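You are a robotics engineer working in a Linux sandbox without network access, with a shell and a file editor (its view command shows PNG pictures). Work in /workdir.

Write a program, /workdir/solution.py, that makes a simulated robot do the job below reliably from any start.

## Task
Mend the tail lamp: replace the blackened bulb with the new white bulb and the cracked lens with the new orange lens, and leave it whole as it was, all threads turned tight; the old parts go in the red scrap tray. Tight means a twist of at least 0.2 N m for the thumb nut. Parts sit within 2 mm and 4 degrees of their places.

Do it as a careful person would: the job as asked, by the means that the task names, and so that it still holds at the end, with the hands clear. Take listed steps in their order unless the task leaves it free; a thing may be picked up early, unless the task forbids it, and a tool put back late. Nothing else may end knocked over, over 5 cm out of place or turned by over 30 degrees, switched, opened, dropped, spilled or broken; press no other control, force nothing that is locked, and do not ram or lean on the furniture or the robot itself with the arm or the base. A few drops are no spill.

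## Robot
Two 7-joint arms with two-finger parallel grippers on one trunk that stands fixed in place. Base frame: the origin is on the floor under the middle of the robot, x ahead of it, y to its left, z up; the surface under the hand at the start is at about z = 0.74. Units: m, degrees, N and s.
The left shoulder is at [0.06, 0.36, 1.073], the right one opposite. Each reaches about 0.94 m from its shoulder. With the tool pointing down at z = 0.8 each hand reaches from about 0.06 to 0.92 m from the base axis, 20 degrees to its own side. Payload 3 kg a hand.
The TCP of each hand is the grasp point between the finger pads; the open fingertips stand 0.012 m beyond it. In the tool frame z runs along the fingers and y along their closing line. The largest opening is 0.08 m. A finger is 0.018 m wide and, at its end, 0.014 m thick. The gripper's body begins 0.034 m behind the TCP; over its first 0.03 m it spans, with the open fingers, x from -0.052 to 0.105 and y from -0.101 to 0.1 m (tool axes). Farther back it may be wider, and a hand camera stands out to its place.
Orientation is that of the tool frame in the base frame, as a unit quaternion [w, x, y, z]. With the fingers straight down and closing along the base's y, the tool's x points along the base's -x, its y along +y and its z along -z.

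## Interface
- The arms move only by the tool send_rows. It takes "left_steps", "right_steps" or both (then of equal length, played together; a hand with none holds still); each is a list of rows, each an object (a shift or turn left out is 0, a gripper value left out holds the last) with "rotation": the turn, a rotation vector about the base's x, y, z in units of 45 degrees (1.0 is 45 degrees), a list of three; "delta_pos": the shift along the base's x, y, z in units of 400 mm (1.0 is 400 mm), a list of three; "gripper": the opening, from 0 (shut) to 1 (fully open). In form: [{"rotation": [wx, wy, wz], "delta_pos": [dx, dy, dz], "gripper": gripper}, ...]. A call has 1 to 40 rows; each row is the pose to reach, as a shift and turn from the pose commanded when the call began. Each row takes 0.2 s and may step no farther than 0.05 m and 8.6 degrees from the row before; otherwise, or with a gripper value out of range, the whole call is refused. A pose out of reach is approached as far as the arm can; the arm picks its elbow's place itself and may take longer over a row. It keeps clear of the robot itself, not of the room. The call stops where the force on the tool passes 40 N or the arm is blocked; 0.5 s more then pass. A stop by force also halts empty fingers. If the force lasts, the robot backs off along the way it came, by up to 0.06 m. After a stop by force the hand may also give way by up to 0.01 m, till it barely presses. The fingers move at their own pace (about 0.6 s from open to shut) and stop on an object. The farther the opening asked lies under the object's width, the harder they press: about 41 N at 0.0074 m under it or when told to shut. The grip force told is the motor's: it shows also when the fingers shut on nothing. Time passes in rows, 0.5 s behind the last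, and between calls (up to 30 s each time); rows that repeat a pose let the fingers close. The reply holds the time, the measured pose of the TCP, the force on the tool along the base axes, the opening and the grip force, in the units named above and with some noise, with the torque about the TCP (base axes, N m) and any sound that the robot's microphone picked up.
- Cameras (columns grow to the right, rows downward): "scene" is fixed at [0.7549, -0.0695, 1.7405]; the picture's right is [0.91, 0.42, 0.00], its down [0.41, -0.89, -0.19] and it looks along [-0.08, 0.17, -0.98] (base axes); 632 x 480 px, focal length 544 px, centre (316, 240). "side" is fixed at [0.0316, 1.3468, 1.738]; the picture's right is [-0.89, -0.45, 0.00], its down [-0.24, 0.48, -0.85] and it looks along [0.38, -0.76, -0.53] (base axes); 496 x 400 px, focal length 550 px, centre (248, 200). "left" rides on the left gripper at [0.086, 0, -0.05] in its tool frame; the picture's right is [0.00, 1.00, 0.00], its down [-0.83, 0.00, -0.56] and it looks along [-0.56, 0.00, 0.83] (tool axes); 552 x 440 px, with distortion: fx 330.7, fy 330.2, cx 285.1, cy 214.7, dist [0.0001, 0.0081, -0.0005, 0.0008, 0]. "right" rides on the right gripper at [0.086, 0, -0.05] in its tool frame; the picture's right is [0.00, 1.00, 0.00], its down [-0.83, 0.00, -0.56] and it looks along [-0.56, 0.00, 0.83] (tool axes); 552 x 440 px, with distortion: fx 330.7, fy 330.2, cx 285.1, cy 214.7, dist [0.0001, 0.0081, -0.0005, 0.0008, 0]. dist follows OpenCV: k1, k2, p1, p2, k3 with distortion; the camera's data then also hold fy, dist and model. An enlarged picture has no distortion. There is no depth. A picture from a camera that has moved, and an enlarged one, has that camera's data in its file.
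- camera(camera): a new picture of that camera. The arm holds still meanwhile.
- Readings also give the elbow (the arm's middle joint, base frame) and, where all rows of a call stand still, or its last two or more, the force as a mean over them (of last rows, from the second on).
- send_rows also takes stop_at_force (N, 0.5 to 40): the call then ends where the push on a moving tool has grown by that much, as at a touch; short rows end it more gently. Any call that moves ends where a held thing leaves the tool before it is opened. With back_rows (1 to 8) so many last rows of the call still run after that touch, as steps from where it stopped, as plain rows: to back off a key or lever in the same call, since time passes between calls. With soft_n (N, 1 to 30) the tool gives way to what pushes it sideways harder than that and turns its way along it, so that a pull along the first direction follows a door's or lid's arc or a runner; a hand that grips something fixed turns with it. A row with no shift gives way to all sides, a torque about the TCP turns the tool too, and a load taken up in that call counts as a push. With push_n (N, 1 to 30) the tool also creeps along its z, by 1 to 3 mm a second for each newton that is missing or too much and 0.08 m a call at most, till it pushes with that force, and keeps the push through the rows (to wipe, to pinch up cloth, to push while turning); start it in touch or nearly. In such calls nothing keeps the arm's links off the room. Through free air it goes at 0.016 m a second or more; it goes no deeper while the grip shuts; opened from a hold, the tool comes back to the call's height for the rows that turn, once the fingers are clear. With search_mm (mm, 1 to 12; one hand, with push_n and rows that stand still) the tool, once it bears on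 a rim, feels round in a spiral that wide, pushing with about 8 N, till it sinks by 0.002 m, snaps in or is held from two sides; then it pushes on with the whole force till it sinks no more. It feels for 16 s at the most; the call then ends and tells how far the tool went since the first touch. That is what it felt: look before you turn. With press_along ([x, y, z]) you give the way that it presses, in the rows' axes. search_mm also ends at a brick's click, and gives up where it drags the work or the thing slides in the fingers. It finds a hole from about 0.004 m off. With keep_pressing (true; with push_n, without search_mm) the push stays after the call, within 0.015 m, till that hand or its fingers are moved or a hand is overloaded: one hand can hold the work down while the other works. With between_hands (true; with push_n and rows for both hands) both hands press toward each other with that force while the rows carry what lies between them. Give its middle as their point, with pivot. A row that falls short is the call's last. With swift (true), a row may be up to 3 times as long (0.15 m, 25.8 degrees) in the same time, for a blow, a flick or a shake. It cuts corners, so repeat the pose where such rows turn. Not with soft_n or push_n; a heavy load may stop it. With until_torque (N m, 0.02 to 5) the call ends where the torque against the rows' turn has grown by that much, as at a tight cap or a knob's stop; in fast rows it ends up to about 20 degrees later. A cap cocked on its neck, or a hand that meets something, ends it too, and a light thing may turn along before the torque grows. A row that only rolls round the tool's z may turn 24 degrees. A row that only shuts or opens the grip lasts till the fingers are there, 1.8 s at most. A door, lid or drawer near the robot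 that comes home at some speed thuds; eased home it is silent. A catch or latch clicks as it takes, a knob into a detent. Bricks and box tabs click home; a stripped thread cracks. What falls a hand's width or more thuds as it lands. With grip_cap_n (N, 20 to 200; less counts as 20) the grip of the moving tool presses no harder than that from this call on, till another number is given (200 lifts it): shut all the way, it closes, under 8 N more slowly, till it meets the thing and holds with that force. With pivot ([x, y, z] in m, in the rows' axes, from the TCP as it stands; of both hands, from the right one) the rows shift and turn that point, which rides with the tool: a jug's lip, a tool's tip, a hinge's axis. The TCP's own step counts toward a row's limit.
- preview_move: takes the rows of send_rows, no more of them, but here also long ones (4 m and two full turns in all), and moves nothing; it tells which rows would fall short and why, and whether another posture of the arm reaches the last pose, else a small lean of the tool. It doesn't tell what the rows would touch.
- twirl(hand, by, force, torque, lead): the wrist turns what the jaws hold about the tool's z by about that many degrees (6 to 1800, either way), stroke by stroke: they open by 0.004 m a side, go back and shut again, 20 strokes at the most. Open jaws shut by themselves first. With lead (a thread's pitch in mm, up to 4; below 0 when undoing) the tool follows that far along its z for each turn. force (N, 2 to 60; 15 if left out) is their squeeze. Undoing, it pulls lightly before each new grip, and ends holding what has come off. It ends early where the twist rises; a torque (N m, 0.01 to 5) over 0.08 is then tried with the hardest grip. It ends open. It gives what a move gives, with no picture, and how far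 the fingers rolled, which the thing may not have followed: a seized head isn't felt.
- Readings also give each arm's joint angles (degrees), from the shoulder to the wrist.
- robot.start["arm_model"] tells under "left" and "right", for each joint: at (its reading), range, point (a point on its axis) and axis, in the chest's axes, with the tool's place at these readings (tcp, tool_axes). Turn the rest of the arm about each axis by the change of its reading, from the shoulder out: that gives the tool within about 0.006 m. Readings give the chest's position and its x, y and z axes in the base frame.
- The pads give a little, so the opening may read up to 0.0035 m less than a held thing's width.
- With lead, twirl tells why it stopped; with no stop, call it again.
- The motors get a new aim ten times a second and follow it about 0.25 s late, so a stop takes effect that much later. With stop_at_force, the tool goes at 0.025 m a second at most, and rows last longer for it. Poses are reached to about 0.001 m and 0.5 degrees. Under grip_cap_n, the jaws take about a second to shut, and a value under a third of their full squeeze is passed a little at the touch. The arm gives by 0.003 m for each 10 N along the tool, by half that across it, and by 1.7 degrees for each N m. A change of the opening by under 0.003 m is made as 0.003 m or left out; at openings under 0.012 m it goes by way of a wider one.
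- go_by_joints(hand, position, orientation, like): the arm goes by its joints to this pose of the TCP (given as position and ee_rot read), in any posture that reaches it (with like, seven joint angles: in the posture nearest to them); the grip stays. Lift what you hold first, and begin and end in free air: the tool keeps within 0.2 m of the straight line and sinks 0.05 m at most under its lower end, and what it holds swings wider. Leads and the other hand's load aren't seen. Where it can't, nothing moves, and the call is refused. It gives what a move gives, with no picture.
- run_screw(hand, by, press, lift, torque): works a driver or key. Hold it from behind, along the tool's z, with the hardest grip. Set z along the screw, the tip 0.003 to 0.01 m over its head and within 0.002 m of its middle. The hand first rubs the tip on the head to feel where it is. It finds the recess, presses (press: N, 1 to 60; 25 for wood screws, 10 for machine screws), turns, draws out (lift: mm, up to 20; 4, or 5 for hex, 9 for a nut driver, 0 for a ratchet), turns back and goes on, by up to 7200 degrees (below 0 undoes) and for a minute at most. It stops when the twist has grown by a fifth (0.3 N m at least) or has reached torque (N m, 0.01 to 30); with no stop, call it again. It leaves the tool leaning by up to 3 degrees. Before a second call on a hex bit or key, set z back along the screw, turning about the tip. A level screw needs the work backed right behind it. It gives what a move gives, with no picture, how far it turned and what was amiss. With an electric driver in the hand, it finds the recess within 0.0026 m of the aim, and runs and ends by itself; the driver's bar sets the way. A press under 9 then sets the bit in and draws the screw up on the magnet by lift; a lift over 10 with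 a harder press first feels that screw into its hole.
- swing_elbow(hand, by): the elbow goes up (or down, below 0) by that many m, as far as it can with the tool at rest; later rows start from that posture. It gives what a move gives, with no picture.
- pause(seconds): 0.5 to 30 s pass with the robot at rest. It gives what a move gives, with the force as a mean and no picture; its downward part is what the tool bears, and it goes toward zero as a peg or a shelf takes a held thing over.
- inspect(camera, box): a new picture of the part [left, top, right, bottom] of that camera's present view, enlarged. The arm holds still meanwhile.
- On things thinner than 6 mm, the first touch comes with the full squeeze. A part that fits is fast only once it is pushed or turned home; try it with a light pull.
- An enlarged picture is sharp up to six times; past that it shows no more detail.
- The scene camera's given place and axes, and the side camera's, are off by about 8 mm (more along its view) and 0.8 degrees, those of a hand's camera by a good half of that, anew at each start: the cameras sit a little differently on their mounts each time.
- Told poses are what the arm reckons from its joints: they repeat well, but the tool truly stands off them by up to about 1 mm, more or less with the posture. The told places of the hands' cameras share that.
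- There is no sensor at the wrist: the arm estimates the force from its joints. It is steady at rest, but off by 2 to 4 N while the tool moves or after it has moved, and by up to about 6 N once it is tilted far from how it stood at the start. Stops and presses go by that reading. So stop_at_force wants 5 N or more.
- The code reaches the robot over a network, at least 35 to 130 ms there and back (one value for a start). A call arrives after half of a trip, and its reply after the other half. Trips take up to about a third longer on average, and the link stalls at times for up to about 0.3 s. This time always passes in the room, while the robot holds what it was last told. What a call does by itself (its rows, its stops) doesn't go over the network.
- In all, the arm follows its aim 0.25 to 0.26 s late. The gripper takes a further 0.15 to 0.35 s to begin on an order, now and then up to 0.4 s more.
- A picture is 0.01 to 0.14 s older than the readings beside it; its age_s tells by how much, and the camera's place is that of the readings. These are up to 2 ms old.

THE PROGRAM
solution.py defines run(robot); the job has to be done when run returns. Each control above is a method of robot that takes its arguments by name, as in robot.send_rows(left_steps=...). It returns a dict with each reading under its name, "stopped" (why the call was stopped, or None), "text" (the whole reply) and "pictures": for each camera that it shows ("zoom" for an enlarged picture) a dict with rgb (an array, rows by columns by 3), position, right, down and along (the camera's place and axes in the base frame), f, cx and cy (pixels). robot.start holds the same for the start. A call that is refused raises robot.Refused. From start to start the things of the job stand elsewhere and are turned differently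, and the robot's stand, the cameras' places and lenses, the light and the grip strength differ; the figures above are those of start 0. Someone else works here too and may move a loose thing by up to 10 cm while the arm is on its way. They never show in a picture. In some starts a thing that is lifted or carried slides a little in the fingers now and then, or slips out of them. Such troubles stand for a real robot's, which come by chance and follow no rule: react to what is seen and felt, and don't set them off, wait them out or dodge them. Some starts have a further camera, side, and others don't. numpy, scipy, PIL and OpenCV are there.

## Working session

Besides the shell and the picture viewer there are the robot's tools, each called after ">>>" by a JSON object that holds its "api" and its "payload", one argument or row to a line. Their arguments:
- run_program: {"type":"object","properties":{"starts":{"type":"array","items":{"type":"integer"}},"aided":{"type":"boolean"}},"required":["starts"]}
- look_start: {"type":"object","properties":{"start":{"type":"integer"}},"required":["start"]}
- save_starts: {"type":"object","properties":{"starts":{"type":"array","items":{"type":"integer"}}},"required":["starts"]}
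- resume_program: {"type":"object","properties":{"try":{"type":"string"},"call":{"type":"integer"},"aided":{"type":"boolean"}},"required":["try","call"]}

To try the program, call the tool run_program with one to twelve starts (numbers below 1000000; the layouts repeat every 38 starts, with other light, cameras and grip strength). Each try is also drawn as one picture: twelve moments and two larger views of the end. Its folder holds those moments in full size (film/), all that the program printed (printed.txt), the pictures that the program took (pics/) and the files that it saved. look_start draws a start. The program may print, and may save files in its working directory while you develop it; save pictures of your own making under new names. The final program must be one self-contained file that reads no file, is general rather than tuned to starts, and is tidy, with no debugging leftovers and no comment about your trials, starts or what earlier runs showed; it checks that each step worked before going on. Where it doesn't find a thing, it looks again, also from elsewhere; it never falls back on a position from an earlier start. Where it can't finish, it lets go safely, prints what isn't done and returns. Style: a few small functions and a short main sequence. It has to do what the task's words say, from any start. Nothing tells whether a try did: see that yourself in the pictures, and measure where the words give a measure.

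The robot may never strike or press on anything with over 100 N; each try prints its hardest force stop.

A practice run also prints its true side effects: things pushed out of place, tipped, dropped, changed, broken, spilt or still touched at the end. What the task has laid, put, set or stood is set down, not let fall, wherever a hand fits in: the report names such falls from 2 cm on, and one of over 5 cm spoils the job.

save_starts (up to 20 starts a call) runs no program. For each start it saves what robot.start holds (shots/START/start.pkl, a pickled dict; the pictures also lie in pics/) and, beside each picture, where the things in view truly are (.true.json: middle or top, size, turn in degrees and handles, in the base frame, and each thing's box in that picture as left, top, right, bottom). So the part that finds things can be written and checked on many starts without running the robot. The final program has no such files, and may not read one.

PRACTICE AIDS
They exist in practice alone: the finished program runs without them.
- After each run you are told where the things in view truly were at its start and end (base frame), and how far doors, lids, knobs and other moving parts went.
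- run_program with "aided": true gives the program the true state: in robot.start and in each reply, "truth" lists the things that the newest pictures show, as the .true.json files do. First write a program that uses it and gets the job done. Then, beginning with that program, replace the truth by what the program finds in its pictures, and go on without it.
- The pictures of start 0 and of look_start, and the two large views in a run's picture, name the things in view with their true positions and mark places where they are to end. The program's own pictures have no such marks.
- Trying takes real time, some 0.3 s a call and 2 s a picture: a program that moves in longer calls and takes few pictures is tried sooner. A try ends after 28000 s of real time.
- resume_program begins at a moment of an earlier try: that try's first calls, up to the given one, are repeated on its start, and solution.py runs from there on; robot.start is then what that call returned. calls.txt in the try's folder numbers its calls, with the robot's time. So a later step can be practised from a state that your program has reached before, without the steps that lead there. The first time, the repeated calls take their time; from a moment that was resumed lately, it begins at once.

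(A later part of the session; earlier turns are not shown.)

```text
 829.0 #439    fit measure scrap tray [ 0.62   -0.1056  0.74  ] [89.8  0.   0. ] m 0.92 moved [-1.6 -1.6  0. ] ('ERR', [-0.0, -0.6], 0.755, -90.0, 0) 
Trying to scrap the blackened bulb: the right hand finds no room or doesn't reach
=====  829.0 #439 clear_hands []
 830.0 #440 r send2<grip<let_go [ 0.5696 -0.1282  0.95  ] [24.4  0.1] F [0.8, 0.1, 0.6] Tz 0.13 w 0.0799 j3 14  
 830.7 #441 l send2<grip<let_go [0.4001 0.4206 1.0401] [ 0.1 -0.1] F [-1.2, -0.9, -0.7] Tz -0.1 w 0.0799 j3 11  
 831.7 #442 r send2<go<retire [ 0.5402 -0.1797  0.9499] [24.4 -0.1] F [1.5, -0.7, 0.9] Tz 0.01 w 0.0799 j3 13  
 834.6 #443 r send2<go<retire [ 0.4004 -0.4209  1.0397] [0.3 0.1] F [0.3, -0.6, -0.4] Tz 0.01 w 0.0799 j3 -2  
Not done: scrap the blackened bulb; fit the new bulb; fit the new lens; put the bezel back; screw a thumb nut tight; screw a thumb nut tight; put the lamp back

start 4: the program ran to its end; ended at 997 s after 535 calls; force stops 0; side effects: none; picture: runs/027_start4/film.png
truly, at the start (base frame, m): tail lamp body middle [0.531, 0.089, 0.766], turned -81.0 degrees; orange lens middle [0.677, 0.112, 0.76], turned -179.0 degrees; red lens middle [0.531, 0.089, 0.782], turned -81.0 degrees; white lens middle [0.54, 0.027, 0.782], turned -81.0 degrees; chrome bezel middle [0.531, 0.089, 0.773], turned -81.0 degrees; white bulb middle [0.705, 0.293, 0.751], turned 113.0 degrees; thumb nut middle [0.515, 0.193, 0.786], turned -81.0 degrees; thumb nut middle [0.547, -0.016, 0.786], turned -81.0 degrees; cracked lens middle [0.521, 0.15, 0.782], turned -81.0 degrees; red scrap tray inside top [0.67, -0.155, 0.744], turned -90.0 degrees; red scrap tray middle [0.67, -0.155, 0.755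], turned -90.0 degrees; drilled block middle [0.69, 0.435, 0.749], turned -90.0 degrees
truly, at the end (base frame, m): tail lamp body middle [0.534, 0.089, 0.766], turned -82.0 degrees; orange lens middle [0.677, 0.112, 0.76], turned -179.0 degrees; red lens middle [0.535, 0.09, 0.782], turned -82.0 degrees; white lens middle [0.543, 0.028, 0.782], turned -82.0 degrees; chrome bezel middle [0.6, 0.295, 0.745], turned -82.0 degrees; white bulb middle [0.705, 0.293, 0.751], turned 113.0 degrees; thumb nut middle [0.48, 0.28, 0.747], turned -94.0 degrees; thumb nut middle [0.465, -0.125, 0.747], turned -105.0 degrees; blackened bulb middle [0.464, 0.49, 0.762], turned -97.0 degrees; cracked lens middle [0.669, -0.169, 0.764], turned -129.0 degrees; red scrap tray inside top [0.67, -0.155, 0.744], turned -90.0 degrees; drilled block middle [0.69, 0.435, 0.749], turned -90.0 degrees
) 
 973.4 #518    fit measure blackened bulb [0.4648 0.4761 0.753 ] [94.8  0.   0. ] m 0.42 moved [0.2 1.1 0. ] ('ERR', [0.8, -14.9], 0.762, -97.0, 0) 
 974.3 #519 l send2<go<settle [0.464  0.4906 0.8272] [-82.1  -0.2] F [0.2, -1.3, 0.5] Tz -0.12 w 0.0436 j3 -9  
 975.1 #520 l send2<go<settle [0.4649 0.4911 0.8273] [-82.6   0.3] F [-0.7, -0.8, -0.1] Tz -0.06 w 0.0436 j3 -9  
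 975.8 #521 l send2<go<settle [0.4649 0.4911 0.8274] [-82.1  -0.2] F [-0.5, -2.1, 0.5] Tz -0.05 w 0.0436 j3 -10  
 978.3 #522 l send2<go<lower [0.4643 0.4904 0.7792] [-82.1  -0.2] F [0.1, 0.0, 0.9] Tz -0.04 w 0.0436 j3 -6  
 979.0 #523 l send2<go<lower [0.4641 0.4901 0.7766] [-82.1  -0.2] F [-1.1, -0.7, 0.8] Tz 0.04 w 0.0436 j3 -5  
 980.8 #524 l send2<grip<clasp [0.4646 0.4899 0.7766] [-82.5   0.3] F [-1.2, -0.5, -0.1] Tz -0.02 w 0.0236 j3 -4  
 981.7 #525 l send2<shift<pick [0.4644 0.4897 0.8021] [-82.5   0.2] F [-0.3, -0.7, -1.3] Tz -0.22 w 0.0236 j3 -6  
 981.7    plan set_down [0.4651 0.4893 0.7766] 277.7 0
 982.8 #526 l send2<travel<set_down [0.4654 0.4898 0.8246] [-82.   -0.1] F [-0.9, -1.2, 1.1] Tz -0.05 w 0.0236 j3 -8  
 985.0 #527 l send2<go<set_down [0.4649 0.4891 0.7845] [-82.3   0.1] F [-1.1, -0.9, 0.8] Tz 0.09 w 0.0236 j3 -5  
 986.8 #528 l send2<shift<touch_down [0.4648 0.4892 0.7765] [-82.3   0.1] F [-0.8, -1.1, 1.5] Tz -0.02 w 0.0236 j3 -4 stopped in row 7 (left hand): the force on the tool changed by as much 
 987.8 #529 l send2<grip<let_go [0.4648 0.4892 0.7765] [-82.3   0.1] F [-0.8, -1.1, 1.3] Tz -0.02 w 0.0396 j3 -4  
 988.7 #530 l send2<shift<back_off [0.4651 0.4897 0.8211] [-82.3   0. ] F [-0.8, -1.6, -0.2] Tz -0.08 w 0.0396 j3 -7  
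Trying to scrap the blackened bulb: the right hand finds no room or doesn't reach
=====  988.7 #530 clear_hands []
 990.3 #531 r send2<grip<let_go [ 0.3994 -0.4203  1.0399] [-0.1 -0.2] F [-1.0, 1.6, -1.2] Tz -0.02 w 0.08 j3 14  
 991.7 #532 l send2<grip<let_go [0.465  0.4892 0.8216] [-82.3   0.1] F [-0.9, -0.9, -0.6] Tz -0.11 w 0.0556 j3 -7  
 992.6 #533 l send2<shift<back_off [0.4648 0.4891 0.8665] [-82.3   0. ] F [-0.5, -1.2, -1.0] Tz -0.21 w 0.0556 j3 -8  
 993.9 #534 l send2<go<retire [0.4241 0.4454 0.9502] [-82.3   0. ] F [-0.2, -1.1, 0.3] Tz -0.2 w 0.0556 j3 -6  
 996.7 #535 l send2<go<retire [0.3998 0.4207 1.0393] [0.  0.3] F [-1.0, -0.4, -1.2] Tz -0.12 w 0.0796 j3 9  
Not done: scrap the blackened bulb; fit the new bulb; fit the new lens; put the bezel back; screw a thumb nut tight; screw a thumb nut tight; put the lamp back

start 31: the program ran to its end; ended at 1064 s after 490 calls; force stops 0; side effects: none; picture: runs/027_start31/film.png
truly, at the start (base frame, m): tail lamp body middle [0.764, 0.102, 0.766], turned -111.0 degrees; orange lens middle [0.605, 0.353, 0.76], turned 45.0 degrees; red lens middle [0.764, 0.102, 0.782], turned -111.0 degrees; white lens middle [0.742, 0.044, 0.782], turned -111.0 degrees; chrome bezel middle [0.764, 0.102, 0.773], turned -111.0 degrees; white bulb middle [0.919, 0.183, 0.751], turned -9.0 degrees; thumb nut middle [0.802, 0.201, 0.786], turned -111.0 degrees; thumb nut middle [0.726, 0.003, 0.786], turned -111.0 degrees; cracked lens middle [0.786, 0.16, 0.782], turned -111.0 degrees; red scrap tray inside top [0.77, -0.155, 0.744], turned -90.0 degrees; red scrap tray middle [0.77, -0.155, 0.755], turned -90.0 degrees; drilled block middle [0.79, 0.435, 0.749], turned -90.0 degrees
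truly, at the end (base frame, m): tail lamp body middle [0.764, 0.099, 0.766], turned -111.0 degrees; orange lens middle [0.786, 0.157, 0.782], turned 34.0 degrees; red lens middle [0.763, 0.099, 0.782], turned -123.0 degrees; white lens middle [0.741, 0.041, 0.782], turned -123.0 degrees; chrome bezel middle [0.763, 0.098, 0.773], turned -112.0 degrees; white bulb middle [0.786, 0.157, 0.768], turned -43.0 degrees; thumb nut middle [0.802, 0.198, 0.786], turned 111.0 degrees; thumb nut middle [0.725, 0.0, 0.786], turned -148.0 degrees; blackened bulb middle [0.763, -0.11, 0.766], turned -89.0 degrees; cracked lens middle [0.77, -0.17, 0.764], turned 0.0 degrees; red scrap tray inside top [0.77, -0.155, 0.744], turned -90.0 degrees
-111.6    0.1] F [0.5, -0.4, 0.6] Tz -0.08 w 0.0 j3 -6  
===== 1033.4 #471 put_lamp_back []
1035.4 #472 l send2<travel<look_down [0.6851 0.0645 0.9208] [-110.9    0.1] F [-0.9, -0.1, -1.5] Tz 0.09 w 0.0795 j3 -7  
1035.4 #473    fit track lamp [0.6656 0.013  0.74  ] [-111.3    0.     0. ] m 0.73 moved [ 0.1 -0.6  0. ] ('ERR', [0.6, 0.0], 0.766, -111.0, 0) 
1035.4    plan slide_lamp [0.6656 0.013  0.7715] -111.3 0.0
1037.1 #474 l send2<travel<slide_lamp [0.6664 0.0132 0.831 ] [-111.2   -0.2] F [0.8, 0.6, 0.3] Tz 0.16 w 0.0795 j3 -6  
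1037.1 #475    fit track lamp [0.6652 0.0127 0.74  ] [-111.3    0.     0. ] m 0.77 moved [-0.5 -0.3  0. ] ('ERR', [0.2, -0.3], 0.766, -111.0, 0) 
1038.0 #476 l send2<go<settle [0.6649 0.0126 0.831 ] [-111.2   -0.1] F [0.5, 1.0, -0.4] Tz 0.18 w 0.0795 j3 -6  
1040.9 #477 l send2<go<lower [0.6645 0.0127 0.7739] [-111.6    0.1] F [-0.6, -0.9, -1.2] Tz 0.19 w 0.0795 j3 -5  
1041.7 #478 l send2<go<lower [0.6653 0.0141 0.771 ] [-111.     0.1] F [-0.1, -0.5, -0.6] Tz 0.2 w 0.0795 j3 -7  
1043.4 #479 l send2<grip<clasp [0.6649 0.0138 0.7712] [-111.1   -0. ] F [-6.2, 2.7, -0.3] Tz 0.05 w 0.0638 j3 -7  
1048.4 #480 l send2<go<slide_lamp [0.7453 0.0828 0.7711] [-111.3    0.3] F [-6.8, -3.6, 1.8] Tz 0.17 w 0.0638 j3 -6  
1050.0 #481 l send2<go<slide_lamp [0.764  0.0995 0.771 ] [-111.3    0.3] F [-3.2, -4.8, -0.2] Tz -0.13 w 0.0638 j3 -6  
1052.1 #482 l send2<grip<let_go [0.7638 0.0997 0.7711] [-111.2    0.2] F [-0.8, -1.4, 0.5] Tz -0.02 w 0.08 j3 -6  
1053.1 #483 l send2<shift<back_off [0.765  0.1017 0.8311] [-111.2   -0.2] F [-1.0, 1.4, -1.0] Tz 0.06 w 0.08 j3 -6  
1054.6 #484 l send2<travel<look_down [0.7806 0.1518 0.9208] [-111.2   -0.2] F [0.5, 1.8, -1.0] Tz 0.02 w 0.08 j3 -6  
1054.6 #485    fit track lamp [0.7647 0.0991 0.74  ] [248.7   0.    0. ] m 0.67 moved [ 0.7 -0.4  0. ] ('ERR', [0.7, 0.1], 0.766, -111.0, 0) 
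===== 1054.6 #485 clear_hands []
1055.6 #486 r send2<grip<let_go [ 0.4004 -0.4197  1.0402] [-0. -0.] F [0.8, -1.6, -1.4] Tz -0.16 w 0.08 j3 -5  
1056.5 #487 l send2<grip<let_go [0.7806 0.1515 0.9206] [-111.2   -0.2] F [0.5, 1.7, -1.3] Tz 0.02 w 0.08 j3 -6  
1058.3 #488 l send2<go<retire [0.7325 0.1856 0.9489] [-111.2   -0.2] F [0.4, -0.1, 1.5] Tz 0.08 w 0.08 j3 -7  
1061.9 #489 l send2<go<retire [0.4    0.4207 1.0406] [-0.3  0.3] F [-0.1, -1.0, -1.4] Tz 0.05 w 0.08 j3 -17  
1061.9 #490 by joints left [7.5, -36.6, -17.2, 156.6, -12.1, 58.9, -0.5] -> [-4.2, -34.9, -5.6, 156.5, -3.8, 58.3, -6.8] None
The tail lamp is mended.

start 36: the program ran to its end; ended at 1008 s after 474 calls; force stops 0; side effects: none; picture: runs/027_start36/film.png
truly, at the start (base frame, m): tail lamp body middle [0.547, 0.298, 0.766], turned -94.0 degrees; orange lens middle [0.667, 0.06, 0.76], turned -29.0 degrees; red lens middle [0.547, 0.298, 0.782], turned -94.0 degrees; white lens middle [0.543, 0.236, 0.782], turned -94.0 degrees; chrome bezel middle [0.547, 0.298, 0.773], turned -94.0 degrees; white bulb middle [0.636, 0.215, 0.751], turned 141.0 degrees; thumb nut middle [0.555, 0.404, 0.786], turned -94.0 degrees; thumb nut middle [0.539, 0.192, 0.786], turned -94.0 degrees; cracked lens middle [0.552, 0.36, 0.782], turned -94.0 degrees; red scrap tray inside top [0.629, -0.122, 0.744], turned -75.0 degrees; red scrap tray middle [0.629, -0.122, 0.755], turned -75.0 degrees
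truly, at the end (base frame, m): tail lamp body middle [0.545, 0.295, 0.766], turned -94.0 degrees; orange lens middle [0.55, 0.357, 0.782], turned 28.0 degrees; red lens middle [0.545, 0.294, 0.782], turned -95.0 degrees; white lens middle [0.541, 0.233, 0.782], turned -94.0 degrees; chrome bezel middle [0.545, 0.295, 0.773], turned -94.0 degrees; white bulb middle [0.549, 0.357, 0.768], turned -32.0 degrees; thumb nut middle [0.553, 0.401, 0.786], turned 133.0 degrees; thumb nut middle [0.537, 0.189, 0.786], turned -147.0 degrees; blackened bulb middle [0.622, -0.163, 0.766], turned -75.0 degrees; cracked lens middle [0.625, -0.109, 0.764], turned -153.0 degrees; red scrap tray inside top [0.629, -0.122, 0.744], turned -75.0 degrees
007 j3 5  
=====  979.1 #454 put_lamp_back []
 981.3 #455 l send2<travel<look_down [0.5438 0.2207 0.9203] [-90.3  -0.2] F [0.8, -0.4, 1.3] Tz 0.19 w 0.0796 j3 2  
 981.3 #456    fit track lamp [0.5432 0.1654 0.74  ] [-450.7    0.     0. ] m 0.83 moved [-0.3 -0.4  0. ] ('ERR', [-0.8, 0.4], 0.766, -90.0, 0) 
 981.3    plan slide_lamp [0.5432 0.1654 0.7715] -450.7 0.0
 982.8 #457 l send2<travel<slide_lamp [0.5436 0.1654 0.8306] [-90.9   0.2] F [1.6, 0.4, 1.6] Tz 0.25 w 0.0796 j3 4  
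 982.8 #458    fit track lamp [0.5429 0.1661 0.74  ] [-451.1    0.     0. ] m 0.75 moved [-0.3  0.7  0. ] ('ERR', [-1.1, 1.1], 0.766, -90.0, 0) 
 983.7 #459 l send2<go<settle [0.5427 0.166  0.831 ] [-90.9   0.2] F [0.6, 0.0, 0.6] Tz 0.15 w 0.0796 j3 3  
 984.5 #460 l send2<go<settle [0.5426 0.166  0.8309] [-91.5  -0.2] F [0.0, -0.3, 0.8] Tz 0.2 w 0.0796 j3 3  
 985.3 #461 l send2<go<settle [0.5431 0.167  0.8311] [-90.9   0.3] F [0.9, 0.8, 1.2] Tz 0.2 w 0.0796 j3 4  
 988.1 #462 l send2<go<lower [0.543  0.1659 0.773 ] [-91.5  -0.2] F [0.0, -0.6, 0.7] Tz 0.16 w 0.0796 j3 3  
 988.9 #463 l send2<go<lower [0.5432 0.166  0.7715] [-91.   -0.2] F [0.3, 0.0, 1.9] Tz 0.21 w 0.0796 j3 2  
 990.6 #464 l send2<grip<clasp [0.5433 0.166  0.7716] [-91.   -0.2] F [-0.5, 1.5, 2.1] Tz 0.19 w 0.0641 j3 2  
 995.6 #465 l send2<go<slide_lamp [0.5446 0.2719 0.7717] [-93.5   0.2] F [-3.4, -4.1, 2.4] Tz 0.27 w 0.0641 j3 2  
 997.2 #466 l send2<go<slide_lamp [0.5454 0.2953 0.7714] [-94.3   0.3] F [-5.3, -5.5, 4.7] Tz 0.23 w 0.0641 j3 2  
 999.4 #467 l send2<grip<let_go [0.545  0.2956 0.7715] [-94.3   0.3] F [0.2, -0.5, 1.1] Tz 0.07 w 0.0799 j3 2  
1000.4 #468 l send2<shift<back_off [0.5459 0.2977 0.8312] [-94.2   0.3] F [0.0, -0.8, 0.1] Tz 0.07 w 0.0799 j3 4  
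1001.8 #469 l send2<travel<look_down [0.5494 0.3503 0.92  ] [-94.3  -0.3] F [0.5, -0.3, 0.5] Tz 0.09 w 0.0799 j3 3  
1001.8 #470    fit track lamp [0.5437 0.2952 0.74  ] [625.7   0.    0. ] m 0.79 moved [-1.7 -0.1  0. ] ('ERR', [-1.3, 0.2], 0.766, -94.0, 0) 
===== 1001.8 #470 clear_hands []
1002.7 #471 r send2<grip<let_go [ 0.4002 -0.4194  1.0406] [-0.  -0.5] F [-0.9, -0.8, 0.4] Tz 0.16 w 0.0799 j3 -14  
1003.5 #472 l send2<grip<let_go [0.5494 0.3501 0.9198] [-94.3  -0.2] F [0.5, -0.4, 0.8] Tz 0.09 w 0.0799 j3 3  
1004.4 #473 l send2<go<retire [0.4949 0.3753 0.95  ] [-94.3  -0.3] F [0.0, 0.8, 0.9] Tz 0.07 w 0.0799 j3 1  
1007.6 #474 l send2<go<retire [0.4001 0.4201 1.0402] [0.3 0.2] F [0.0, 1.4, 0.6] Tz 0.18 w 0.0799 j3 8  
The tail lamp is mended.

start 6: the program ran to its end; ended at 1087 s after 484 calls; force stops 0; side effects: none; picture: runs/027_start6/film.png
truly, at the start (base frame, m): tail lamp body middle [0.764, 0.05, 0.766], turned -129.0 degrees; orange lens middle [0.686, 0.327, 0.76], turned -125.0 degrees; red lens middle [0.764, 0.05, 0.782], turned -129.0 degrees; white lens middle [0.725, 0.002, 0.782], turned -129.0 degrees; chrome bezel middle [0.764, 0.05, 0.773], turned -129.0 degrees; white bulb middle [0.64, 0.228, 0.751], turned -173.0 degrees; thumb nut middle [0.83, 0.133, 0.786], turned -129.0 degrees; thumb nut middle [0.697, -0.032, 0.786], turned -129.0 degrees; cracked lens middle [0.803, 0.099, 0.782], turned -129.0 degrees; red scrap tray inside top [0.77, -0.205, 0.744], turned -90.0 degrees; drilled block middle [0.79, 0.385, 0.749], turned -90.0 degrees; red scrap tray middle [0.77, -0.205, 0.755], turned -90.0 degrees
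truly, at the end (base frame, m): tail lamp body middle [0.762, 0.049, 0.766], turned -129.0 degrees; orange lens middle [0.801, 0.098, 0.782], turned -140.0 degrees; red lens middle [0.763, 0.05, 0.782], turned -129.0 degrees; white lens middle [0.723, 0.001, 0.782], turned -129.0 degrees; chrome bezel middle [0.762, 0.05, 0.773], turned -129.0 degrees; white bulb middle [0.801, 0.098, 0.768], turned -74.0 degrees; thumb nut middle [0.829, 0.132, 0.786], turned 101.0 degrees; thumb nut middle [0.696, -0.033, 0.786], turned 154.0 degrees; blackened bulb middle [0.762, -0.162, 0.766], turned -90.0 degrees; cracked lens middle [0.77, -0.22, 0.764], turned 0.0 degrees; red scrap tray inside top [0.77, -0.205, 0.744], turned -90.0 degrees
13.2    0.3] F [-0.6, -0.1, -0.3] Tz -0.16 w 0.0 j3 25 stopped in row 12 (left hand): the force on the tool changed by as muc 
1058.3 #467 l send2<shift<feel_seated [ 0.6308 -0.1076  0.8352] [-113.2    0.3] F [0.0, -0.2, -1.3] Tz -0.22 w 0.0 j3 26  
===== 1058.3 #467 put_lamp_back []
1060.4 #468 l send2<travel<look_down [0.696  0.04   0.9206] [-113.6    0. ] F [-0.4, -0.2, -0.7] Tz -0.13 w 0.0801 j3 27  
1060.4 #469    fit track lamp [ 0.6741 -0.0091  0.74  ] [-474.3    0.     0. ] m 0.64 moved [0.8 1.  0. ] ('ERR', [-0.9, -0.1], 0.766, -114.0, 0) 
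1060.4    plan slide_lamp [ 0.6741 -0.0091  0.7715] -474.3 0.0
1062.1 #470 l send2<travel<slide_lamp [ 0.6741 -0.0087  0.8314] [-114.    -0.5] F [-0.9, -0.1, 0.1] Tz -0.12 w 0.0801 j3 24  
1062.1 #471    fit track lamp [ 0.6743 -0.0089  0.74  ] [-474.4    0.     0. ] m 0.76 moved [0.2 0.2 0. ] ('ERR', [-0.7, 0.1], 0.766, -114.0, 0) 
1065.3 #472 l send2<go<lower [ 0.6732 -0.0092  0.7734] [-114.5    0. ] F [-0.9, 0.1, -0.4] Tz -0.06 w 0.0801 j3 23  
1066.2 #473 l send2<go<lower [ 0.6749 -0.0089  0.7714] [-114.5    0.2] F [-0.7, -1.2, 0.0] Tz -0.05 w 0.0801 j3 23  
1068.2 #474 l send2<grip<clasp [ 0.6744 -0.0087  0.7715] [-114.5    0.2] F [-2.4, 0.9, 1.7] Tz 0.08 w 0.0638 j3 23  
1073.2 #475 l send2<go<slide_lamp [0.7628 0.0483 0.771 ] [-129.1    0.3] F [-9.3, 0.1, 4.2] Tz 0.05 w 0.0638 j3 24  
1075.8 #476 l send2<grip<let_go [0.7625 0.0494 0.7714] [-128.9    0.3] F [-1.9, -0.5, -0.8] Tz -0.18 w 0.0799 j3 24  
1076.8 #477 l send2<shift<back_off [0.7643 0.0506 0.8317] [-128.9    0.2] F [-0.5, 0.9, 0.0] Tz -0.11 w 0.0799 j3 25  
1078.3 #478 l send2<travel<look_down [0.7646 0.1028 0.9192] [-129.1    0.2] F [-1.0, 0.2, 0.0] Tz -0.17 w 0.0799 j3 27  
1078.3 #479    fit track lamp [0.7625 0.0496 0.74  ] [591.1   0.    0. ] m 0.82 moved [-0.3  1.3  0. ] ('ERR', [0.5, 0.6], 0.766, -129.0, 0) 
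===== 1078.3 #479 clear_hands []
1079.4 #480 r send2<grip<let_go [ 0.3998 -0.4202  1.0402] [-0.3  0.1] F [-1.1, 1.5, 0.4] Tz -0.13 w 0.0801 j3 -5  
1080.2 #481 l send2<grip<let_go [0.7646 0.1022 0.9197] [-129.4    0.1] F [-0.1, -0.1, 0.4] Tz -0.15 w 0.0799 j3 27  
1081.4 #482 l send2<go<retire [0.7192 0.1417 0.9499] [-129.4   -0.4] F [-0.3, -1.7, 0.2] Tz -0.12 w 0.0799 j3 30  
1085.7 #483 l send2<go<retire [0.4001 0.42   1.0405] [0.3 0.5] F [-0.6, -0.4, -0.5] Tz -0.09 w 0.0799 j3 17  
1085.7 #484 by joints left [-28.0, -36.6, 17.3, 156.6, 12.7, 59.0, -20.2] -> [-4.3, -35.0, -5.6, 156.7, -3.8, 58.2, -6.7] None
The tail lamp is mended.

start 7: the program ran to its end; ended at 609 s after 304 calls; force stops 0; side effects: none; picture: runs/027_start7/film.png
truly, at the start (base frame, m): tail lamp body middle [0.541, 0.177, 0.766], turned -153.0 degrees; orange lens middle [0.456, 0.345, 0.76], turned -86.0 degrees; red lens middle [0.541, 0.177, 0.782], turned -153.0 degrees; white lens middle [0.486, 0.149, 0.782], turned -153.0 degrees; chrome bezel middle [0.541, 0.177, 0.773], turned -153.0 degrees; white bulb middle [0.495, 0.448, 0.751], turned -111.0 degrees; thumb nut middle [0.635, 0.226, 0.786], turned -153.0 degrees; thumb nut middle [0.446, 0.128, 0.786], turned -153.0 degrees; cracked lens middle [0.596, 0.206, 0.782], turned -153.0 degrees; red scrap tray inside top [0.62, -0.155, 0.744], turned -90.0 degrees; drilled block middle [0.64, 0.435, 0.749], turned -90.0 degrees; red scrap tray middle [0.62, -0.155, 0.755], turned -90.0 degrees
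truly, at the end (base frame, m): tail lamp body middle [0.529, 0.159, 0.766], turned -115.0 degrees; orange lens middle [0.456, 0.345, 0.76], turned -86.0 degrees; red lens middle [0.529, 0.159, 0.782], turned -115.0 degrees; white lens middle [0.503, 0.103, 0.782], turned -115.0 degrees; chrome bezel middle [0.48, -0.155, 0.745], turned -90.0 degrees; white bulb middle [0.495, 0.448, 0.751], turned -111.0 degrees; thumb nut middle [0.556, 0.355, 0.747], turned -93.0 degrees; thumb nut middle [0.42, -0.096, 0.747], turned -103.0 degrees; blackened bulb middle [0.63, 0.038, 0.762], turned -121.0 degrees; cracked lens middle [0.624, -0.134, 0.764], turned -170.0 degrees; red scrap tray inside top [0.62, -0.155, 0.744], turned -90.0 degrees; drilled block middle [0.64, 0.435, 0.749], turned -90.0 degrees
 0.7, -0.7] Tz -0.05 w 0.0799 j3 -1  
 586.0 #289    fit measure scrap tray [ 0.6207 -0.1542  0.74  ] [89.9  0.   0. ] m 0.95 moved [-5.3 -6.2  0. ] ('ERR', [0.7, 0.8], 0.755, -90.0, 0) 
 586.0    plan reach_for [0.6304 0.0401 0.777 ] -295.4 0
 588.6 #290 r send2<travel<reach_for [0.6307 0.0403 0.8271] [64.8 -0.4] F [-0.9, 0.5, 0.2] Tz -0.08 w 0.0422 j3 8  
 588.6 #291    fit measure blackened bulb [0.6305 0.0402 0.771 ] [0. 0. 0.] m 0.94 moved [-1.1 -3.5  0. ] ('ERR', [0.5, 1.2], 0.762, -121.0, 0) 
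 588.6 #291    fit measure blackened bulb [0.6391 0.0528 0.753 ] [234.9   0.    0. ] m 0.35 moved [-0.3  0.7  0. ] ('ERR', [9.1, 13.8], 0.762, -121.0, 0) 
 591.2 #292 r send2<go<lower [0.6302 0.0396 0.7797] [64.7  0.4] F [-1.1, 0.6, -0.4] Tz 0.11 w 0.0422 j3 8  
 592.0 #293 r send2<go<lower [0.6298 0.0407 0.7761] [64.7  0. ] F [-0.1, 0.5, 0.5] Tz 0.11 w 0.0422 j3 8  
 593.8 #294 r send2<grip<clasp [0.6298 0.0406 0.7762] [64.7  0. ] F [-0.1, 0.6, 0.4] Tz 0.08 w 0.0241 j3 8  
 594.7 #295 r send2<shift<pick [0.6303 0.0404 0.8015] [64.7  0.1] F [-1.2, 0.0, 0.4] Tz -0.07 w 0.0241 j3 8  
Trying to scrap the blackened bulb: the right hand finds no room or doesn't reach
=====  594.7 #295 clear_hands []
 595.7 #296 r send2<shift<back_off [0.6298 0.0407 0.8466] [64.7  0. ] F [-0.1, 0.2, 0.2] Tz -0.12 w 0.0241 j3 9  
 596.5 #297 l send2<grip<let_go [0.4005 0.4201 1.0397] [0.2 0. ] F [0.3, -0.8, -1.3] Tz -0.06 w 0.0799 j3 -5  
 596.5    plan set_down [0.63   0.04   0.7762] -295.4 0
 597.8 #298 r send2<travel<set_down [0.6305 0.0397 0.8242] [64.7 -0.2] F [-0.9, 0.5, 0.2] Tz -0.03 w 0.0241 j3 8  
 600.0 #299 r send2<go<set_down [0.63   0.0395 0.784 ] [64.2 -0.1] F [0.6, 0.8, 0.0] Tz 0.0 w 0.0241 j3 8  
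 602.0 #300 r send2<shift<touch_down [0.6299 0.0404 0.7762] [64.2  0.1] F [0.3, 0.7, -0.1] Tz 0.11 w 0.0241 j3 6 stopped in row 7 (right hand): the force on the tool changed by as muc 
 603.2 #301 r send2<grip<let_go [0.6305 0.0396 0.7763] [64.2  0.1] F [0.6, 0.4, -0.1] Tz 0.08 w 0.04 j3 6  
 604.2 #302 r send2<shift<back_off [0.6295 0.0392 0.8205] [64.2  0.1] F [-0.2, 0.5, -1.0] Tz -0.05 w 0.04 j3 7  
 605.5 #303 r send2<go<retire [ 0.6027 -0.0142  0.9504] [64.3  0.5] F [0.2, 0.4, 0.4] Tz 0.0 w 0.04 j3 9  
 608.5 #304 r send2<go<retire [ 0.4001 -0.4197  1.0402] [-0.  -0.3] F [-0.8, 0.4, -1.1] Tz -0.19 w 0.0799 j3 -7  
Not done: scrap the blackened bulb; fit the new bulb; fit the new lens; put the bezel back; screw a thumb nut tight; screw a thumb nut tight; put the lamp back

start 9: the program ran to its end; ended at 1069 s after 540 calls; force stops 0; side effects: none; picture: runs/027_start9/film.png
truly, at the start (base frame, m): tail lamp body middle [0.639, 0.144, 0.766], turned -83.0 degrees; orange lens middle [0.492, 0.248, 0.76], turned -142.0 degrees; red lens middle [0.639, 0.144, 0.782], turned -83.0 degrees; white lens middle [0.647, 0.082, 0.782], turned -83.0 degrees; chrome bezel middle [0.639, 0.144, 0.773], turned -83.0 degrees; white bulb middle [0.753, 0.231, 0.751], turned 73.0 degrees; thumb nut middle [0.625, 0.249, 0.786], turned -83.0 degrees; thumb nut middle [0.652, 0.039, 0.786], turned -83.0 degrees; cracked lens middle [0.631, 0.205, 0.782], turned -83.0 degrees; red scrap tray inside top [0.67, -0.155, 0.744], turned -90.0 degrees; red scrap tray middle [0.67, -0.155, 0.755], turned -90.0 degrees; drilled block middle [0.69, 0.435, 0.749], turned -90.0 degrees
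truly, at the end (base frame, m): tail lamp body middle [0.637, 0.141, 0.766], turned -83.0 degrees; orange lens middle [0.629, 0.203, 0.782], turned -171.0 degrees; red lens middle [0.637, 0.142, 0.782], turned -83.0 degrees; white lens middle [0.645, 0.08, 0.782], turned -83.0 degrees; chrome bezel middle [0.637, 0.142, 0.773], turned -83.0 degrees; white bulb middle [0.629, 0.203, 0.768], turned 119.0 degrees; thumb nut middle [0.624, 0.246, 0.786], turned 143.0 degrees; thumb nut middle [0.651, 0.036, 0.786], turned -116.0 degrees; blackened bulb middle [0.676, -0.11, 0.766], turned -87.0 degrees; cracked lens middle [0.67, -0.171, 0.764], turned 0.0 degrees; red scrap tray inside top [0.67, -0.155, 0.744], turned -90.0 degrees; drilled block middle [0.69, 0.435, 0.749], turned -90.0 degrees
1 l send2<shift<feel_seated [0.6214 0.0103 0.8355] [-81.2  -0.4] F [0.6, 0.2, -1.0] Tz -0.04 w 0.0004 j3 20  
===== 1045.8 #521 put_lamp_back []
1047.8 #522 l send2<travel<look_down [0.5982 0.1692 0.9206] [-81.5   0.2] F [0.1, -2.1, -2.3] Tz -0.16 w 0.08 j3 23  
1047.8 #523    fit track lamp [0.6042 0.1151 0.74  ] [-441.2    0.     0. ] m 0.70 moved [-2. -0.  0.] ('ERR', [-0.8, 1.1], 0.766, -81.0, 0) 
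1047.8    plan slide_lamp [0.6042 0.1151 0.7715] -441.2 0.0
1049.4 #524 l send2<travel<slide_lamp [0.6043 0.1144 0.831 ] [-81.4   0.1] F [0.3, 1.2, -2.2] Tz 0.02 w 0.08 j3 20  
1049.4 #525    fit track lamp [0.6043 0.1148 0.74  ] [-441.5    0.     0. ] m 0.81 moved [ 0.2 -0.3  0. ] ('ERR', [-0.7, 0.8], 0.766, -81.0, 0) 
1050.2 #526 l send2<go<settle [0.605  0.1157 0.8311] [-81.4  -0. ] F [0.7, 1.0, -2.7] Tz -0.03 w 0.08 j3 20  
1051.0 #527 l send2<go<settle [0.604  0.1152 0.8312] [-81.4  -0. ] F [0.5, 1.3, -2.8] Tz 0.08 w 0.08 j3 20  
1051.7 #528 l send2<go<settle [0.6047 0.114  0.8314] [-81.4  -0. ] F [-0.4, 1.6, -2.4] Tz -0.07 w 0.08 j3 20  
1054.6 #529 l send2<go<lower [0.6038 0.1155 0.773 ] [-81.9   0.1] F [0.9, 0.7, -0.9] Tz 0.13 w 0.08 j3 17  
1055.3 #530 l send2<go<lower [0.6049 0.1146 0.7716] [-81.4   0.1] F [1.1, 0.6, -1.2] Tz -0.01 w 0.08 j3 16  
1057.0 #531 l send2<grip<clasp [0.6039 0.1142 0.7716] [-81.4   0.1] F [4.0, -2.7, -1.3] Tz 0.12 w 0.0639 j3 16  
1059.5 #532 l send2<go<slide_lamp [0.6377 0.1412 0.7718] [-82.7  -0.1] F [-5.3, -2.2, -0.4] Tz -0.11 w 0.0639 j3 16  
1061.5 #533 l send2<grip<let_go [0.6374 0.1412 0.7717] [-82.7  -0.1] F [0.1, 1.8, -1.6] Tz -0.06 w 0.0799 j3 16  
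1062.4 #534 l send2<shift<back_off [0.6394 0.1435 0.8317] [-82.7  -0.1] F [1.2, -0.7, -1.8] Tz 0.09 w 0.0799 j3 19  
1063.8 #535 l send2<travel<look_down [0.6304 0.1956 0.9193] [-82.7  -0.1] F [0.8, 2.7, -2.6] Tz -0.21 w 0.0799 j3 23  
1063.8 #536    fit track lamp [0.6377 0.1425 0.74  ] [637.4   0.    0. ] m 0.75 moved [-0.   1.3  0. ] ('ERR', [0.7, 1.5], 0.766, -83.0, 0) 
===== 1063.8 #536 clear_hands []
1064.6 #537 r send2<grip<let_go [ 0.4007 -0.4195  1.0397] [-0.  -0.3] F [-1.1, 0.0, 1.2] Tz 0.24 w 0.08 j3 -3  
1065.4 #538 l send2<grip<let_go [0.6305 0.196  0.9202] [-82.7  -0.1] F [0.7, 2.6, -2.3] Tz -0.15 w 0.0799 j3 22  
1066.3 #539 l send2<go<retire [0.588  0.2382 0.9491] [-82.7  -0.2] F [1.6, 1.6, -1.2] Tz -0.02 w 0.0799 j3 24  
1069.3 #540 l send2<go<retire [0.3993 0.4193 1.0404] [0.2 0.3] F [1.0, 1.8, -1.7] Tz -0.03 w 0.0799 j3 14  
The tail lamp is mended.

start 10: the program ran to its end; ended at 1026 s after 487 calls; force stops 0; side effects: none; picture: runs/027_start10/film.png
truly, at the start (base frame, m): tail lamp body middle [0.773, 0.022, 0.766], turned -55.0 degrees; orange lens middle [0.599, 0.258, 0.76], turned 151.0 degrees; red lens middle [0.773, 0.022, 0.782], turned -55.0 degrees; white lens middle [0.809, -0.029, 0.782], turned -55.0 degrees; chrome bezel middle [0.773, 0.022, 0.773], turned -55.0 degrees; white bulb middle [0.672, 0.247, 0.751], turned 52.0 degrees; thumb nut middle [0.713, 0.109, 0.786], turned -55.0 degrees; thumb nut middle [0.834, -0.066, 0.786], turned -55.0 degrees; cracked lens middle [0.738, 0.073, 0.782], turned -55.0 degrees; red scrap tray inside top [0.77, -0.255, 0.744], turned -90.0 degrees; drilled block middle [0.79, 0.335, 0.749], turned -90.0 degrees; red scrap tray middle [0.77, -0.255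, 0.755], turned -90.0 degrees
truly, at the end (base frame, m): tail lamp body middle [0.772, 0.022, 0.766], turned -56.0 degrees; orange lens middle [0.737, 0.073, 0.782], turned 159.0 degrees; red lens middle [0.772, 0.022, 0.782], turned -56.0 degrees; white lens middle [0.807, -0.029, 0.782], turned -56.0 degrees; chrome bezel middle [0.772, 0.021, 0.773], turned -56.0 degrees; white bulb middle [0.737, 0.074, 0.768], turned -50.0 degrees; thumb nut middle [0.712, 0.11, 0.786], turned 118.0 degrees; thumb nut middle [0.832, -0.065, 0.786], turned -145.0 degrees; blackened bulb middle [0.777, -0.293, 0.766], turned -91.0 degrees; cracked lens middle [0.759, -0.215, 0.764], turned -1.0 degrees; red scrap tray inside top [0.77, -0.255, 0.744], turned -90.0 degrees
 1.6] Tz 0.08 w 0.0 j3 16  
1000.8 #469 l send2<shift<touch_down [ 0.7128 -0.03    0.8053] [-65.3  -0.1] F [0.5, 1.1, 1.9] Tz 0.12 w 0.0 j3 15 stopped in row 11 (left hand): the force on the tool changed by as muc 
1001.8 #470 l send2<shift<feel_seated [ 0.7124 -0.0302  0.835 ] [-65.3  -0.1] F [0.9, -0.2, 0.6] Tz 0.08 w 0.0 j3 16  
===== 1001.8 #470 put_lamp_back []
1003.8 #471 l send2<travel<look_down [0.6454 0.1166 0.9202] [-65.3   0.2] F [1.1, 1.1, 0.2] Tz 0.11 w 0.0797 j3 19  
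1003.8 #472    fit track lamp [0.6679 0.0669 0.74  ] [-425.3    0.     0. ] m 0.81 moved [-0.2  0.7  0. ] ('ERR', [-1.1, 0.9], 0.766, -65.0, 0) 
1003.8    plan slide_lamp [0.6553 0.0942 0.7715] -425.3 0.0
1005.3 #473 l send2<travel<slide_lamp [0.6552 0.0934 0.8317] [-65.3   0.1] F [-0.6, -0.5, 1.9] Tz 0.09 w 0.0797 j3 16  
1005.3 #474    fit track lamp [0.668  0.0662 0.74  ] [-425.6    0.     0. ] m 0.75 moved [ 0.1 -0.7  0. ] ('ERR', [-1.0, 0.2], 0.766, -65.0, 0) 
1008.3 #475 l send2<go<lower [0.656  0.0939 0.7735] [-65.3   0.1] F [-2.9, 0.4, 1.6] Tz 0.05 w 0.0797 j3 14  
1009.1 #476 l send2<go<lower [0.655  0.0933 0.7712] [-65.8  -0.5] F [-2.6, 0.3, 0.7] Tz 0.11 w 0.0797 j3 14  
1010.7 #477 l send2<grip<clasp [0.6553 0.0937 0.7714] [-65.7  -0.5] F [-1.8, 0.9, 1.9] Tz 0.11 w 0.064 j3 14  
1015.7 #478 l send2<go<slide_lamp [0.7498 0.0492 0.771 ] [-56.1  -0.1] F [-6.9, 0.0, 2.1] Tz -0.19 w 0.064 j3 12  
1016.5 #479 l send2<go<slide_lamp [0.7548 0.0475 0.7712] [-55.5   0.1] F [-6.2, 3.3, 1.5] Tz -0.24 w 0.064 j3 12  
1017.9 #480 l send2<grip<let_go [0.7549 0.0474 0.7712] [-55.5   0.1] F [-1.5, -0.1, 1.0] Tz 0.07 w 0.08 j3 12  
1018.8 #481 l send2<shift<back_off [0.7558 0.0469 0.8317] [-55.5   0.1] F [0.5, 1.4, -0.4] Tz 0.02 w 0.08 j3 12  
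1020.2 #482 l send2<travel<look_down [0.7403 0.0677 0.92  ] [-55.5   0.1] F [-0.8, 0.0, 0.4] Tz -0.07 w 0.08 j3 14  
1020.2 #483    fit track lamp [0.7714 0.0227 0.74  ] [664.3   0.    0. ] m 0.84 moved [-0.3 -0.1  0. ] ('ERR', [-0.6, 0.7], 0.766, -56.0, 0) 
===== 1020.2 #483 clear_hands []
1021.1 #484 r send2<grip<let_go [ 0.4002 -0.4202  1.0399] [0.  0.2] F [-1.6, -0.9, -1.1] Tz 0.07 w 0.08 j3 -5  
1021.8 #485 l send2<grip<let_go [0.7405 0.0676 0.92  ] [-55.5   0.1] F [-0.2, -0.5, 1.0] Tz -0.05 w 0.08 j3 14  
1022.8 #486 l send2<go<retire [0.6989 0.111  0.9491] [-55.5   0.1] F [1.0, -0.1, 1.9] Tz 0.02 w 0.08 j3 15  
1025.7 #487 l send2<go<retire [0.4    0.4198 1.0402] [-0.  -0.2] F [0.5, -1.1, 0.5] Tz 0.06 w 0.08 j3 0  
The tail lamp is mended.

start 11: the program ran to its end; ended at 990 s after 467 calls; force stops 0; side effects: none; picture: runs/027_start11/film.png
truly, at the start (base frame, m): tail lamp body middle [0.631, 0.144, 0.766], turned -141.0 degrees; orange lens middle [0.614, 0.469, 0.76], turned 0.0 degrees; red lens middle [0.631, 0.144, 0.782], turned -141.0 degrees; white lens middle [0.583, 0.105, 0.782], turned -141.0 degrees; chrome bezel middle [0.631, 0.144, 0.773], turned -141.0 degrees; white bulb middle [0.614, 0.307, 0.751], turned -48.0 degrees; thumb nut middle [0.713, 0.211, 0.786], turned -141.0 degrees; thumb nut middle [0.549, 0.077, 0.786], turned -141.0 degrees; cracked lens middle [0.679, 0.183, 0.782], turned -141.0 degrees; red scrap tray inside top [0.72, -0.155, 0.744], turned -90.0 degrees; red scrap tray middle [0.72, -0.155, 0.755], turned -90.0 degrees; drilled block middle [0.74, 0.435, 0.749], turned -90.0 degrees; tail lamp leaflet middle [0.904, 0.269, 0.873], turned -91.0 degrees
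truly, at the end (base frame, m): tail lamp body middle [0.63, 0.145, 0.766], turned -140.0 degrees; orange lens middle [0.678, 0.184, 0.782], turned -27.0 degrees; red lens middle [0.63, 0.145, 0.782], turned -141.0 degrees; white lens middle [0.583, 0.105, 0.782], turned -141.0 degrees; chrome bezel middle [0.63, 0.145, 0.773], turned -141.0 degrees; white bulb middle [0.678, 0.184, 0.768], turned -89.0 degrees; thumb nut middle [0.712, 0.212, 0.786], turned 77.0 degrees; thumb nut middle [0.549, 0.077, 0.786], turned -146.0 degrees; blackened bulb middle [0.727, -0.111, 0.766], turned -91.0 degrees; cracked lens middle [0.721, -0.171, 0.764], turned 0.0 degrees; red scrap tray inside top [0.72, -0.155, 0.744], turned -90.0 degrees; drilled block middle [0.74, 0.435, 0.749], turned -90.0 degrees
vel<look_down [0.6138 0.1489 0.9202] [-113.4    0.3] F [-1.1, -0.1, 0.9] Tz 0.18 w 0.0799 j3 14  
 964.4 #449    fit track lamp [0.5921 0.099  0.74  ] [-474.    0.    0.] m 0.74 moved [0.1 0.6 0. ] ('ERR', [-1.9, 0.0], 0.766, -114.0, 0) 
 964.4    plan slide_lamp [0.5921 0.099  0.7715] -474.0 0.0
 965.9 #450 l send2<travel<slide_lamp [0.5925 0.0991 0.8311] [-113.9   -0.3] F [0.1, -0.7, 0.3] Tz 0.31 w 0.0799 j3 13  
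 965.9 #451    fit track lamp [0.5919 0.0977 0.74  ] [-474.4    0.     0. ] m 0.75 moved [-0.2 -1.4  0. ] ('ERR', [-2.1, -1.3], 0.766, -114.0, 0) 
 966.8 #452 l send2<go<settle [0.5914 0.0975 0.8313] [-114.3    0.2] F [-1.8, -0.4, 0.4] Tz 0.16 w 0.0799 j3 13  
 967.5 #453 l send2<go<settle [0.5923 0.0976 0.8312] [-114.4   -0. ] F [-1.6, -0.3, 1.8] Tz 0.12 w 0.0799 j3 13  
 968.3 #454 l send2<go<settle [0.5914 0.0987 0.8304] [-114.2    0.2] F [-1.3, -0.2, 1.1] Tz 0.1 w 0.0799 j3 13  
 971.1 #455 l send2<go<lower [0.593  0.0975 0.7741] [-114.4    0.3] F [-0.9, -2.2, 1.1] Tz 0.25 w 0.0799 j3 11  
 971.9 #456 l send2<go<lower [0.5908 0.0972 0.7714] [-114.4   -0.5] F [-1.2, -1.9, 0.8] Tz 0.01 w 0.0799 j3 10  
 973.0 #457 l send2<grip<clasp [0.591  0.0973 0.7716] [-114.3   -0.4] F [0.5, -3.3, 1.1] Tz 0.31 w 0.064 j3 11  
 976.2 #458 l send2<go<slide_lamp [0.6283 0.143  0.7712] [-140.6    0.3] F [-4.0, -4.9, -0.1] Tz 0.44 w 0.064 j3 16  
 978.2 #459 l send2<grip<let_go [0.6282 0.1432 0.7712] [-140.6    0.3] F [0.0, -0.5, -0.2] Tz 0.19 w 0.0799 j3 16  
 979.1 #460 l send2<shift<back_off [0.6296 0.144  0.8309] [-141.1    0. ] F [-1.8, 0.5, 0.6] Tz -0.08 w 0.0799 j3 19  
 980.5 #461 l send2<travel<look_down [0.6716 0.1778 0.9205] [-140.7    0. ] F [-1.5, -1.4, 0.0] Tz 0.17 w 0.0799 j3 22  
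 980.5 #462    fit track lamp [0.6283 0.1455 0.74  ] [579.4   0.    0. ] m 0.78 moved [-0.   2.5  0. ] ('ERR', [-1.7, 0.5], 0.766, -140.0, 0) 
=====  980.5 #462 clear_hands []
 981.4 #463 r send2<grip<let_go [ 0.4002 -0.42    1.0401] [0.2 0.2] F [-0.2, -1.9, -0.5] Tz -0.08 w 0.0799 j3 -5  
 982.1 #464 l send2<grip<let_go [0.6713 0.1776 0.9203] [-140.7    0. ] F [-1.7, -1.4, 0.4] Tz 0.19 w 0.0799 j3 22  
 983.9 #465 l send2<go<retire [0.6263 0.2177 0.9502] [-140.7    0.1] F [0.2, -0.1, 2.0] Tz 0.18 w 0.0799 j3 23  
 988.4 #466 l send2<go<retire [0.4001 0.4198 1.0407] [ 0.1 -0.2] F [1.2, -1.6, 0.4] Tz 0.2 w 0.0799 j3 16  
 988.4 #467 by joints left [-26.4, -35.9, 16.1, 156.2, 10.7, 59.4, -18.7] -> [-4.6, -35.2, -5.2, 156.7, -3.6, 58.1, -7.0] None
The tail lamp is mended.

start 12: the program ran to its end; ended at 1089 s after 530 calls; force stops 0; side effects: none; picture: runs/027_start12/film.png
truly, at the start (base frame, m): tail lamp body middle [0.766, 0.123, 0.766], turned -106.0 degrees; orange lens middle [0.612, 0.244, 0.76], turned 151.0 degrees; red lens middle [0.766, 0.123, 0.782], turned -106.0 degrees; white lens middle [0.749, 0.063, 0.782], turned -106.0 degrees; chrome bezel middle [0.766, 0.123, 0.773], turned -106.0 degrees; white bulb middle [0.567, 0.153, 0.751], turned -133.0 degrees; thumb nut middle [0.796, 0.225, 0.786], turned -106.0 degrees; thumb nut middle [0.737, 0.021, 0.786], turned -106.0 degrees; cracked lens middle [0.784, 0.182, 0.782], turned -106.0 degrees; red scrap tray inside top [0.72, -0.205, 0.744], turned -90.0 degrees; red scrap tray middle [0.72, -0.205, 0.755], turned -90.0 degrees; drilled block middle [0.74, 0.385, 0.749], turned -90.0 degrees
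truly, at the end (base frame, m): tail lamp body middle [0.764, 0.121, 0.766], turned -106.0 degrees; orange lens middle [0.78, 0.18, 0.782], turned 154.0 degrees; red lens middle [0.763, 0.121, 0.782], turned -109.0 degrees; white lens middle [0.747, 0.061, 0.782], turned -109.0 degrees; chrome bezel middle [0.763, 0.12, 0.773], turned -106.0 degrees; white bulb middle [0.781, 0.18, 0.768], turned -150.0 degrees; thumb nut middle [0.793, 0.223, 0.786], turned 172.0 degrees; thumb nut middle [0.735, 0.019, 0.786], turned -93.0 degrees; blackened bulb middle [0.735, -0.161, 0.766], turned -68.0 degrees; cracked lens middle [0.747, -0.234, 0.764], turned 1.0 degrees; red scrap tray inside top [0.72, -0.205, 0.744], turned -90.0 degrees; drilled block middle [0.74, 0.385, 0.749], turned -90.0 degrees
2<travel<look_down [0.6669 0.091  0.9203] [-106.5   -0.2] F [-0.4, -0.4, -0.8] Tz -0.01 w 0.0799 j3 13  
1062.5 #512    fit track lamp [0.6501 0.0402 0.74  ] [-106.3    0.     0. ] m 0.74 moved [-1.4  1.3  0. ] ('ERR', [0.1, 1.2], 0.766, -106.0, 0) 
1062.5    plan slide_lamp [0.6501 0.0402 0.7715] -106.3 0.0
1064.0 #513 l send2<travel<slide_lamp [0.65   0.0399 0.8308] [-106.4    0.1] F [0.1, 1.8, 1.8] Tz -0.09 w 0.0799 j3 12  
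1064.0 #514    fit track lamp [0.6496 0.0396 0.74  ] [-106.2    0.     0. ] m 0.85 moved [-0.4 -0.6  0. ] ('ERR', [-0.4, 0.6], 0.766, -106.0, 0) 
1064.9 #515 l send2<go<settle [0.6499 0.0402 0.8307] [-106.     0.2] F [-0.3, 0.5, 1.2] Tz -0.03 w 0.0799 j3 12  
1065.7 #516 l send2<go<settle [0.6494 0.0393 0.8307] [-105.9   -0.4] F [-0.9, 0.2, 1.0] Tz -0.1 w 0.0799 j3 11  
1066.5 #517 l send2<go<settle [0.6494 0.04   0.8305] [-106.5    0.2] F [-1.1, -1.2, 0.7] Tz -0.05 w 0.0799 j3 12  
1069.3 #518 l send2<go<lower [0.6497 0.0396 0.7746] [-105.9    0.2] F [0.4, 1.6, 0.9] Tz -0.06 w 0.0799 j3 11  
1070.1 #519 l send2<go<lower [0.6498 0.0396 0.7716] [-106.5   -0.3] F [0.8, 0.8, 1.8] Tz 0.04 w 0.0799 j3 10  
1071.8 #520 l send2<grip<clasp [0.65   0.0398 0.7714] [-106.5   -0.4] F [-3.8, 2.1, 2.7] Tz 0.1 w 0.0638 j3 10  
1076.8 #521 l send2<go<slide_lamp [0.737  0.1002 0.7712] [-106.3   -0.2] F [-2.4, -2.9, -0.2] Tz -0.15 w 0.0638 j3 10  
1078.8 #522 l send2<go<slide_lamp [0.7651 0.1212 0.7711] [-106.1    0.4] F [-5.2, -1.6, 1.9] Tz -0.01 w 0.0638 j3 10  
1080.8 #523 l send2<grip<let_go [0.7648 0.1216 0.7711] [-106.     0.4] F [-0.7, 0.3, 0.9] Tz -0.11 w 0.0799 j3 10  
1081.8 #524 l send2<shift<back_off [0.7666 0.1236 0.8306] [-106.     0.3] F [-0.6, 0.4, 0.6] Tz -0.09 w 0.0799 j3 11  
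1083.2 #525 l send2<travel<look_down [0.78   0.1741 0.9205] [-105.8    0.1] F [0.5, 1.5, 0.4] Tz -0.04 w 0.0799 j3 12  
1083.2 #526    fit track lamp [0.7643 0.122  0.74  ] [253.9   0.    0. ] m 0.76 moved [-0.8  0.8  0. ] ('ERR', [0.3, 1.0], 0.766, -106.0, 0) 
===== 1083.2 #526 clear_hands []
1084.1 #527 r send2<grip<let_go [ 0.4006 -0.4194  1.0397] [-0.   0.2] F [0.5, 0.0, 2.0] Tz 0.01 w 0.0797 j3 -5  
1084.9 #528 l send2<grip<let_go [0.7801 0.174  0.9205] [-105.7    0. ] F [-0.4, 1.4, 0.7] Tz -0.04 w 0.0799 j3 12  
1085.8 #529 l send2<go<retire [0.73   0.2068 0.9496] [-105.7    0.1] F [-0.6, 1.1, -0.9] Tz 0.06 w 0.0799 j3 13  
1089.5 #530 l send2<go<retire [0.3998 0.42   1.0403] [-0.  -0.1] F [0.8, 2.5, 0.4] Tz -0.14 w 0.0799 j3 3  
The tail lamp is mended.
```

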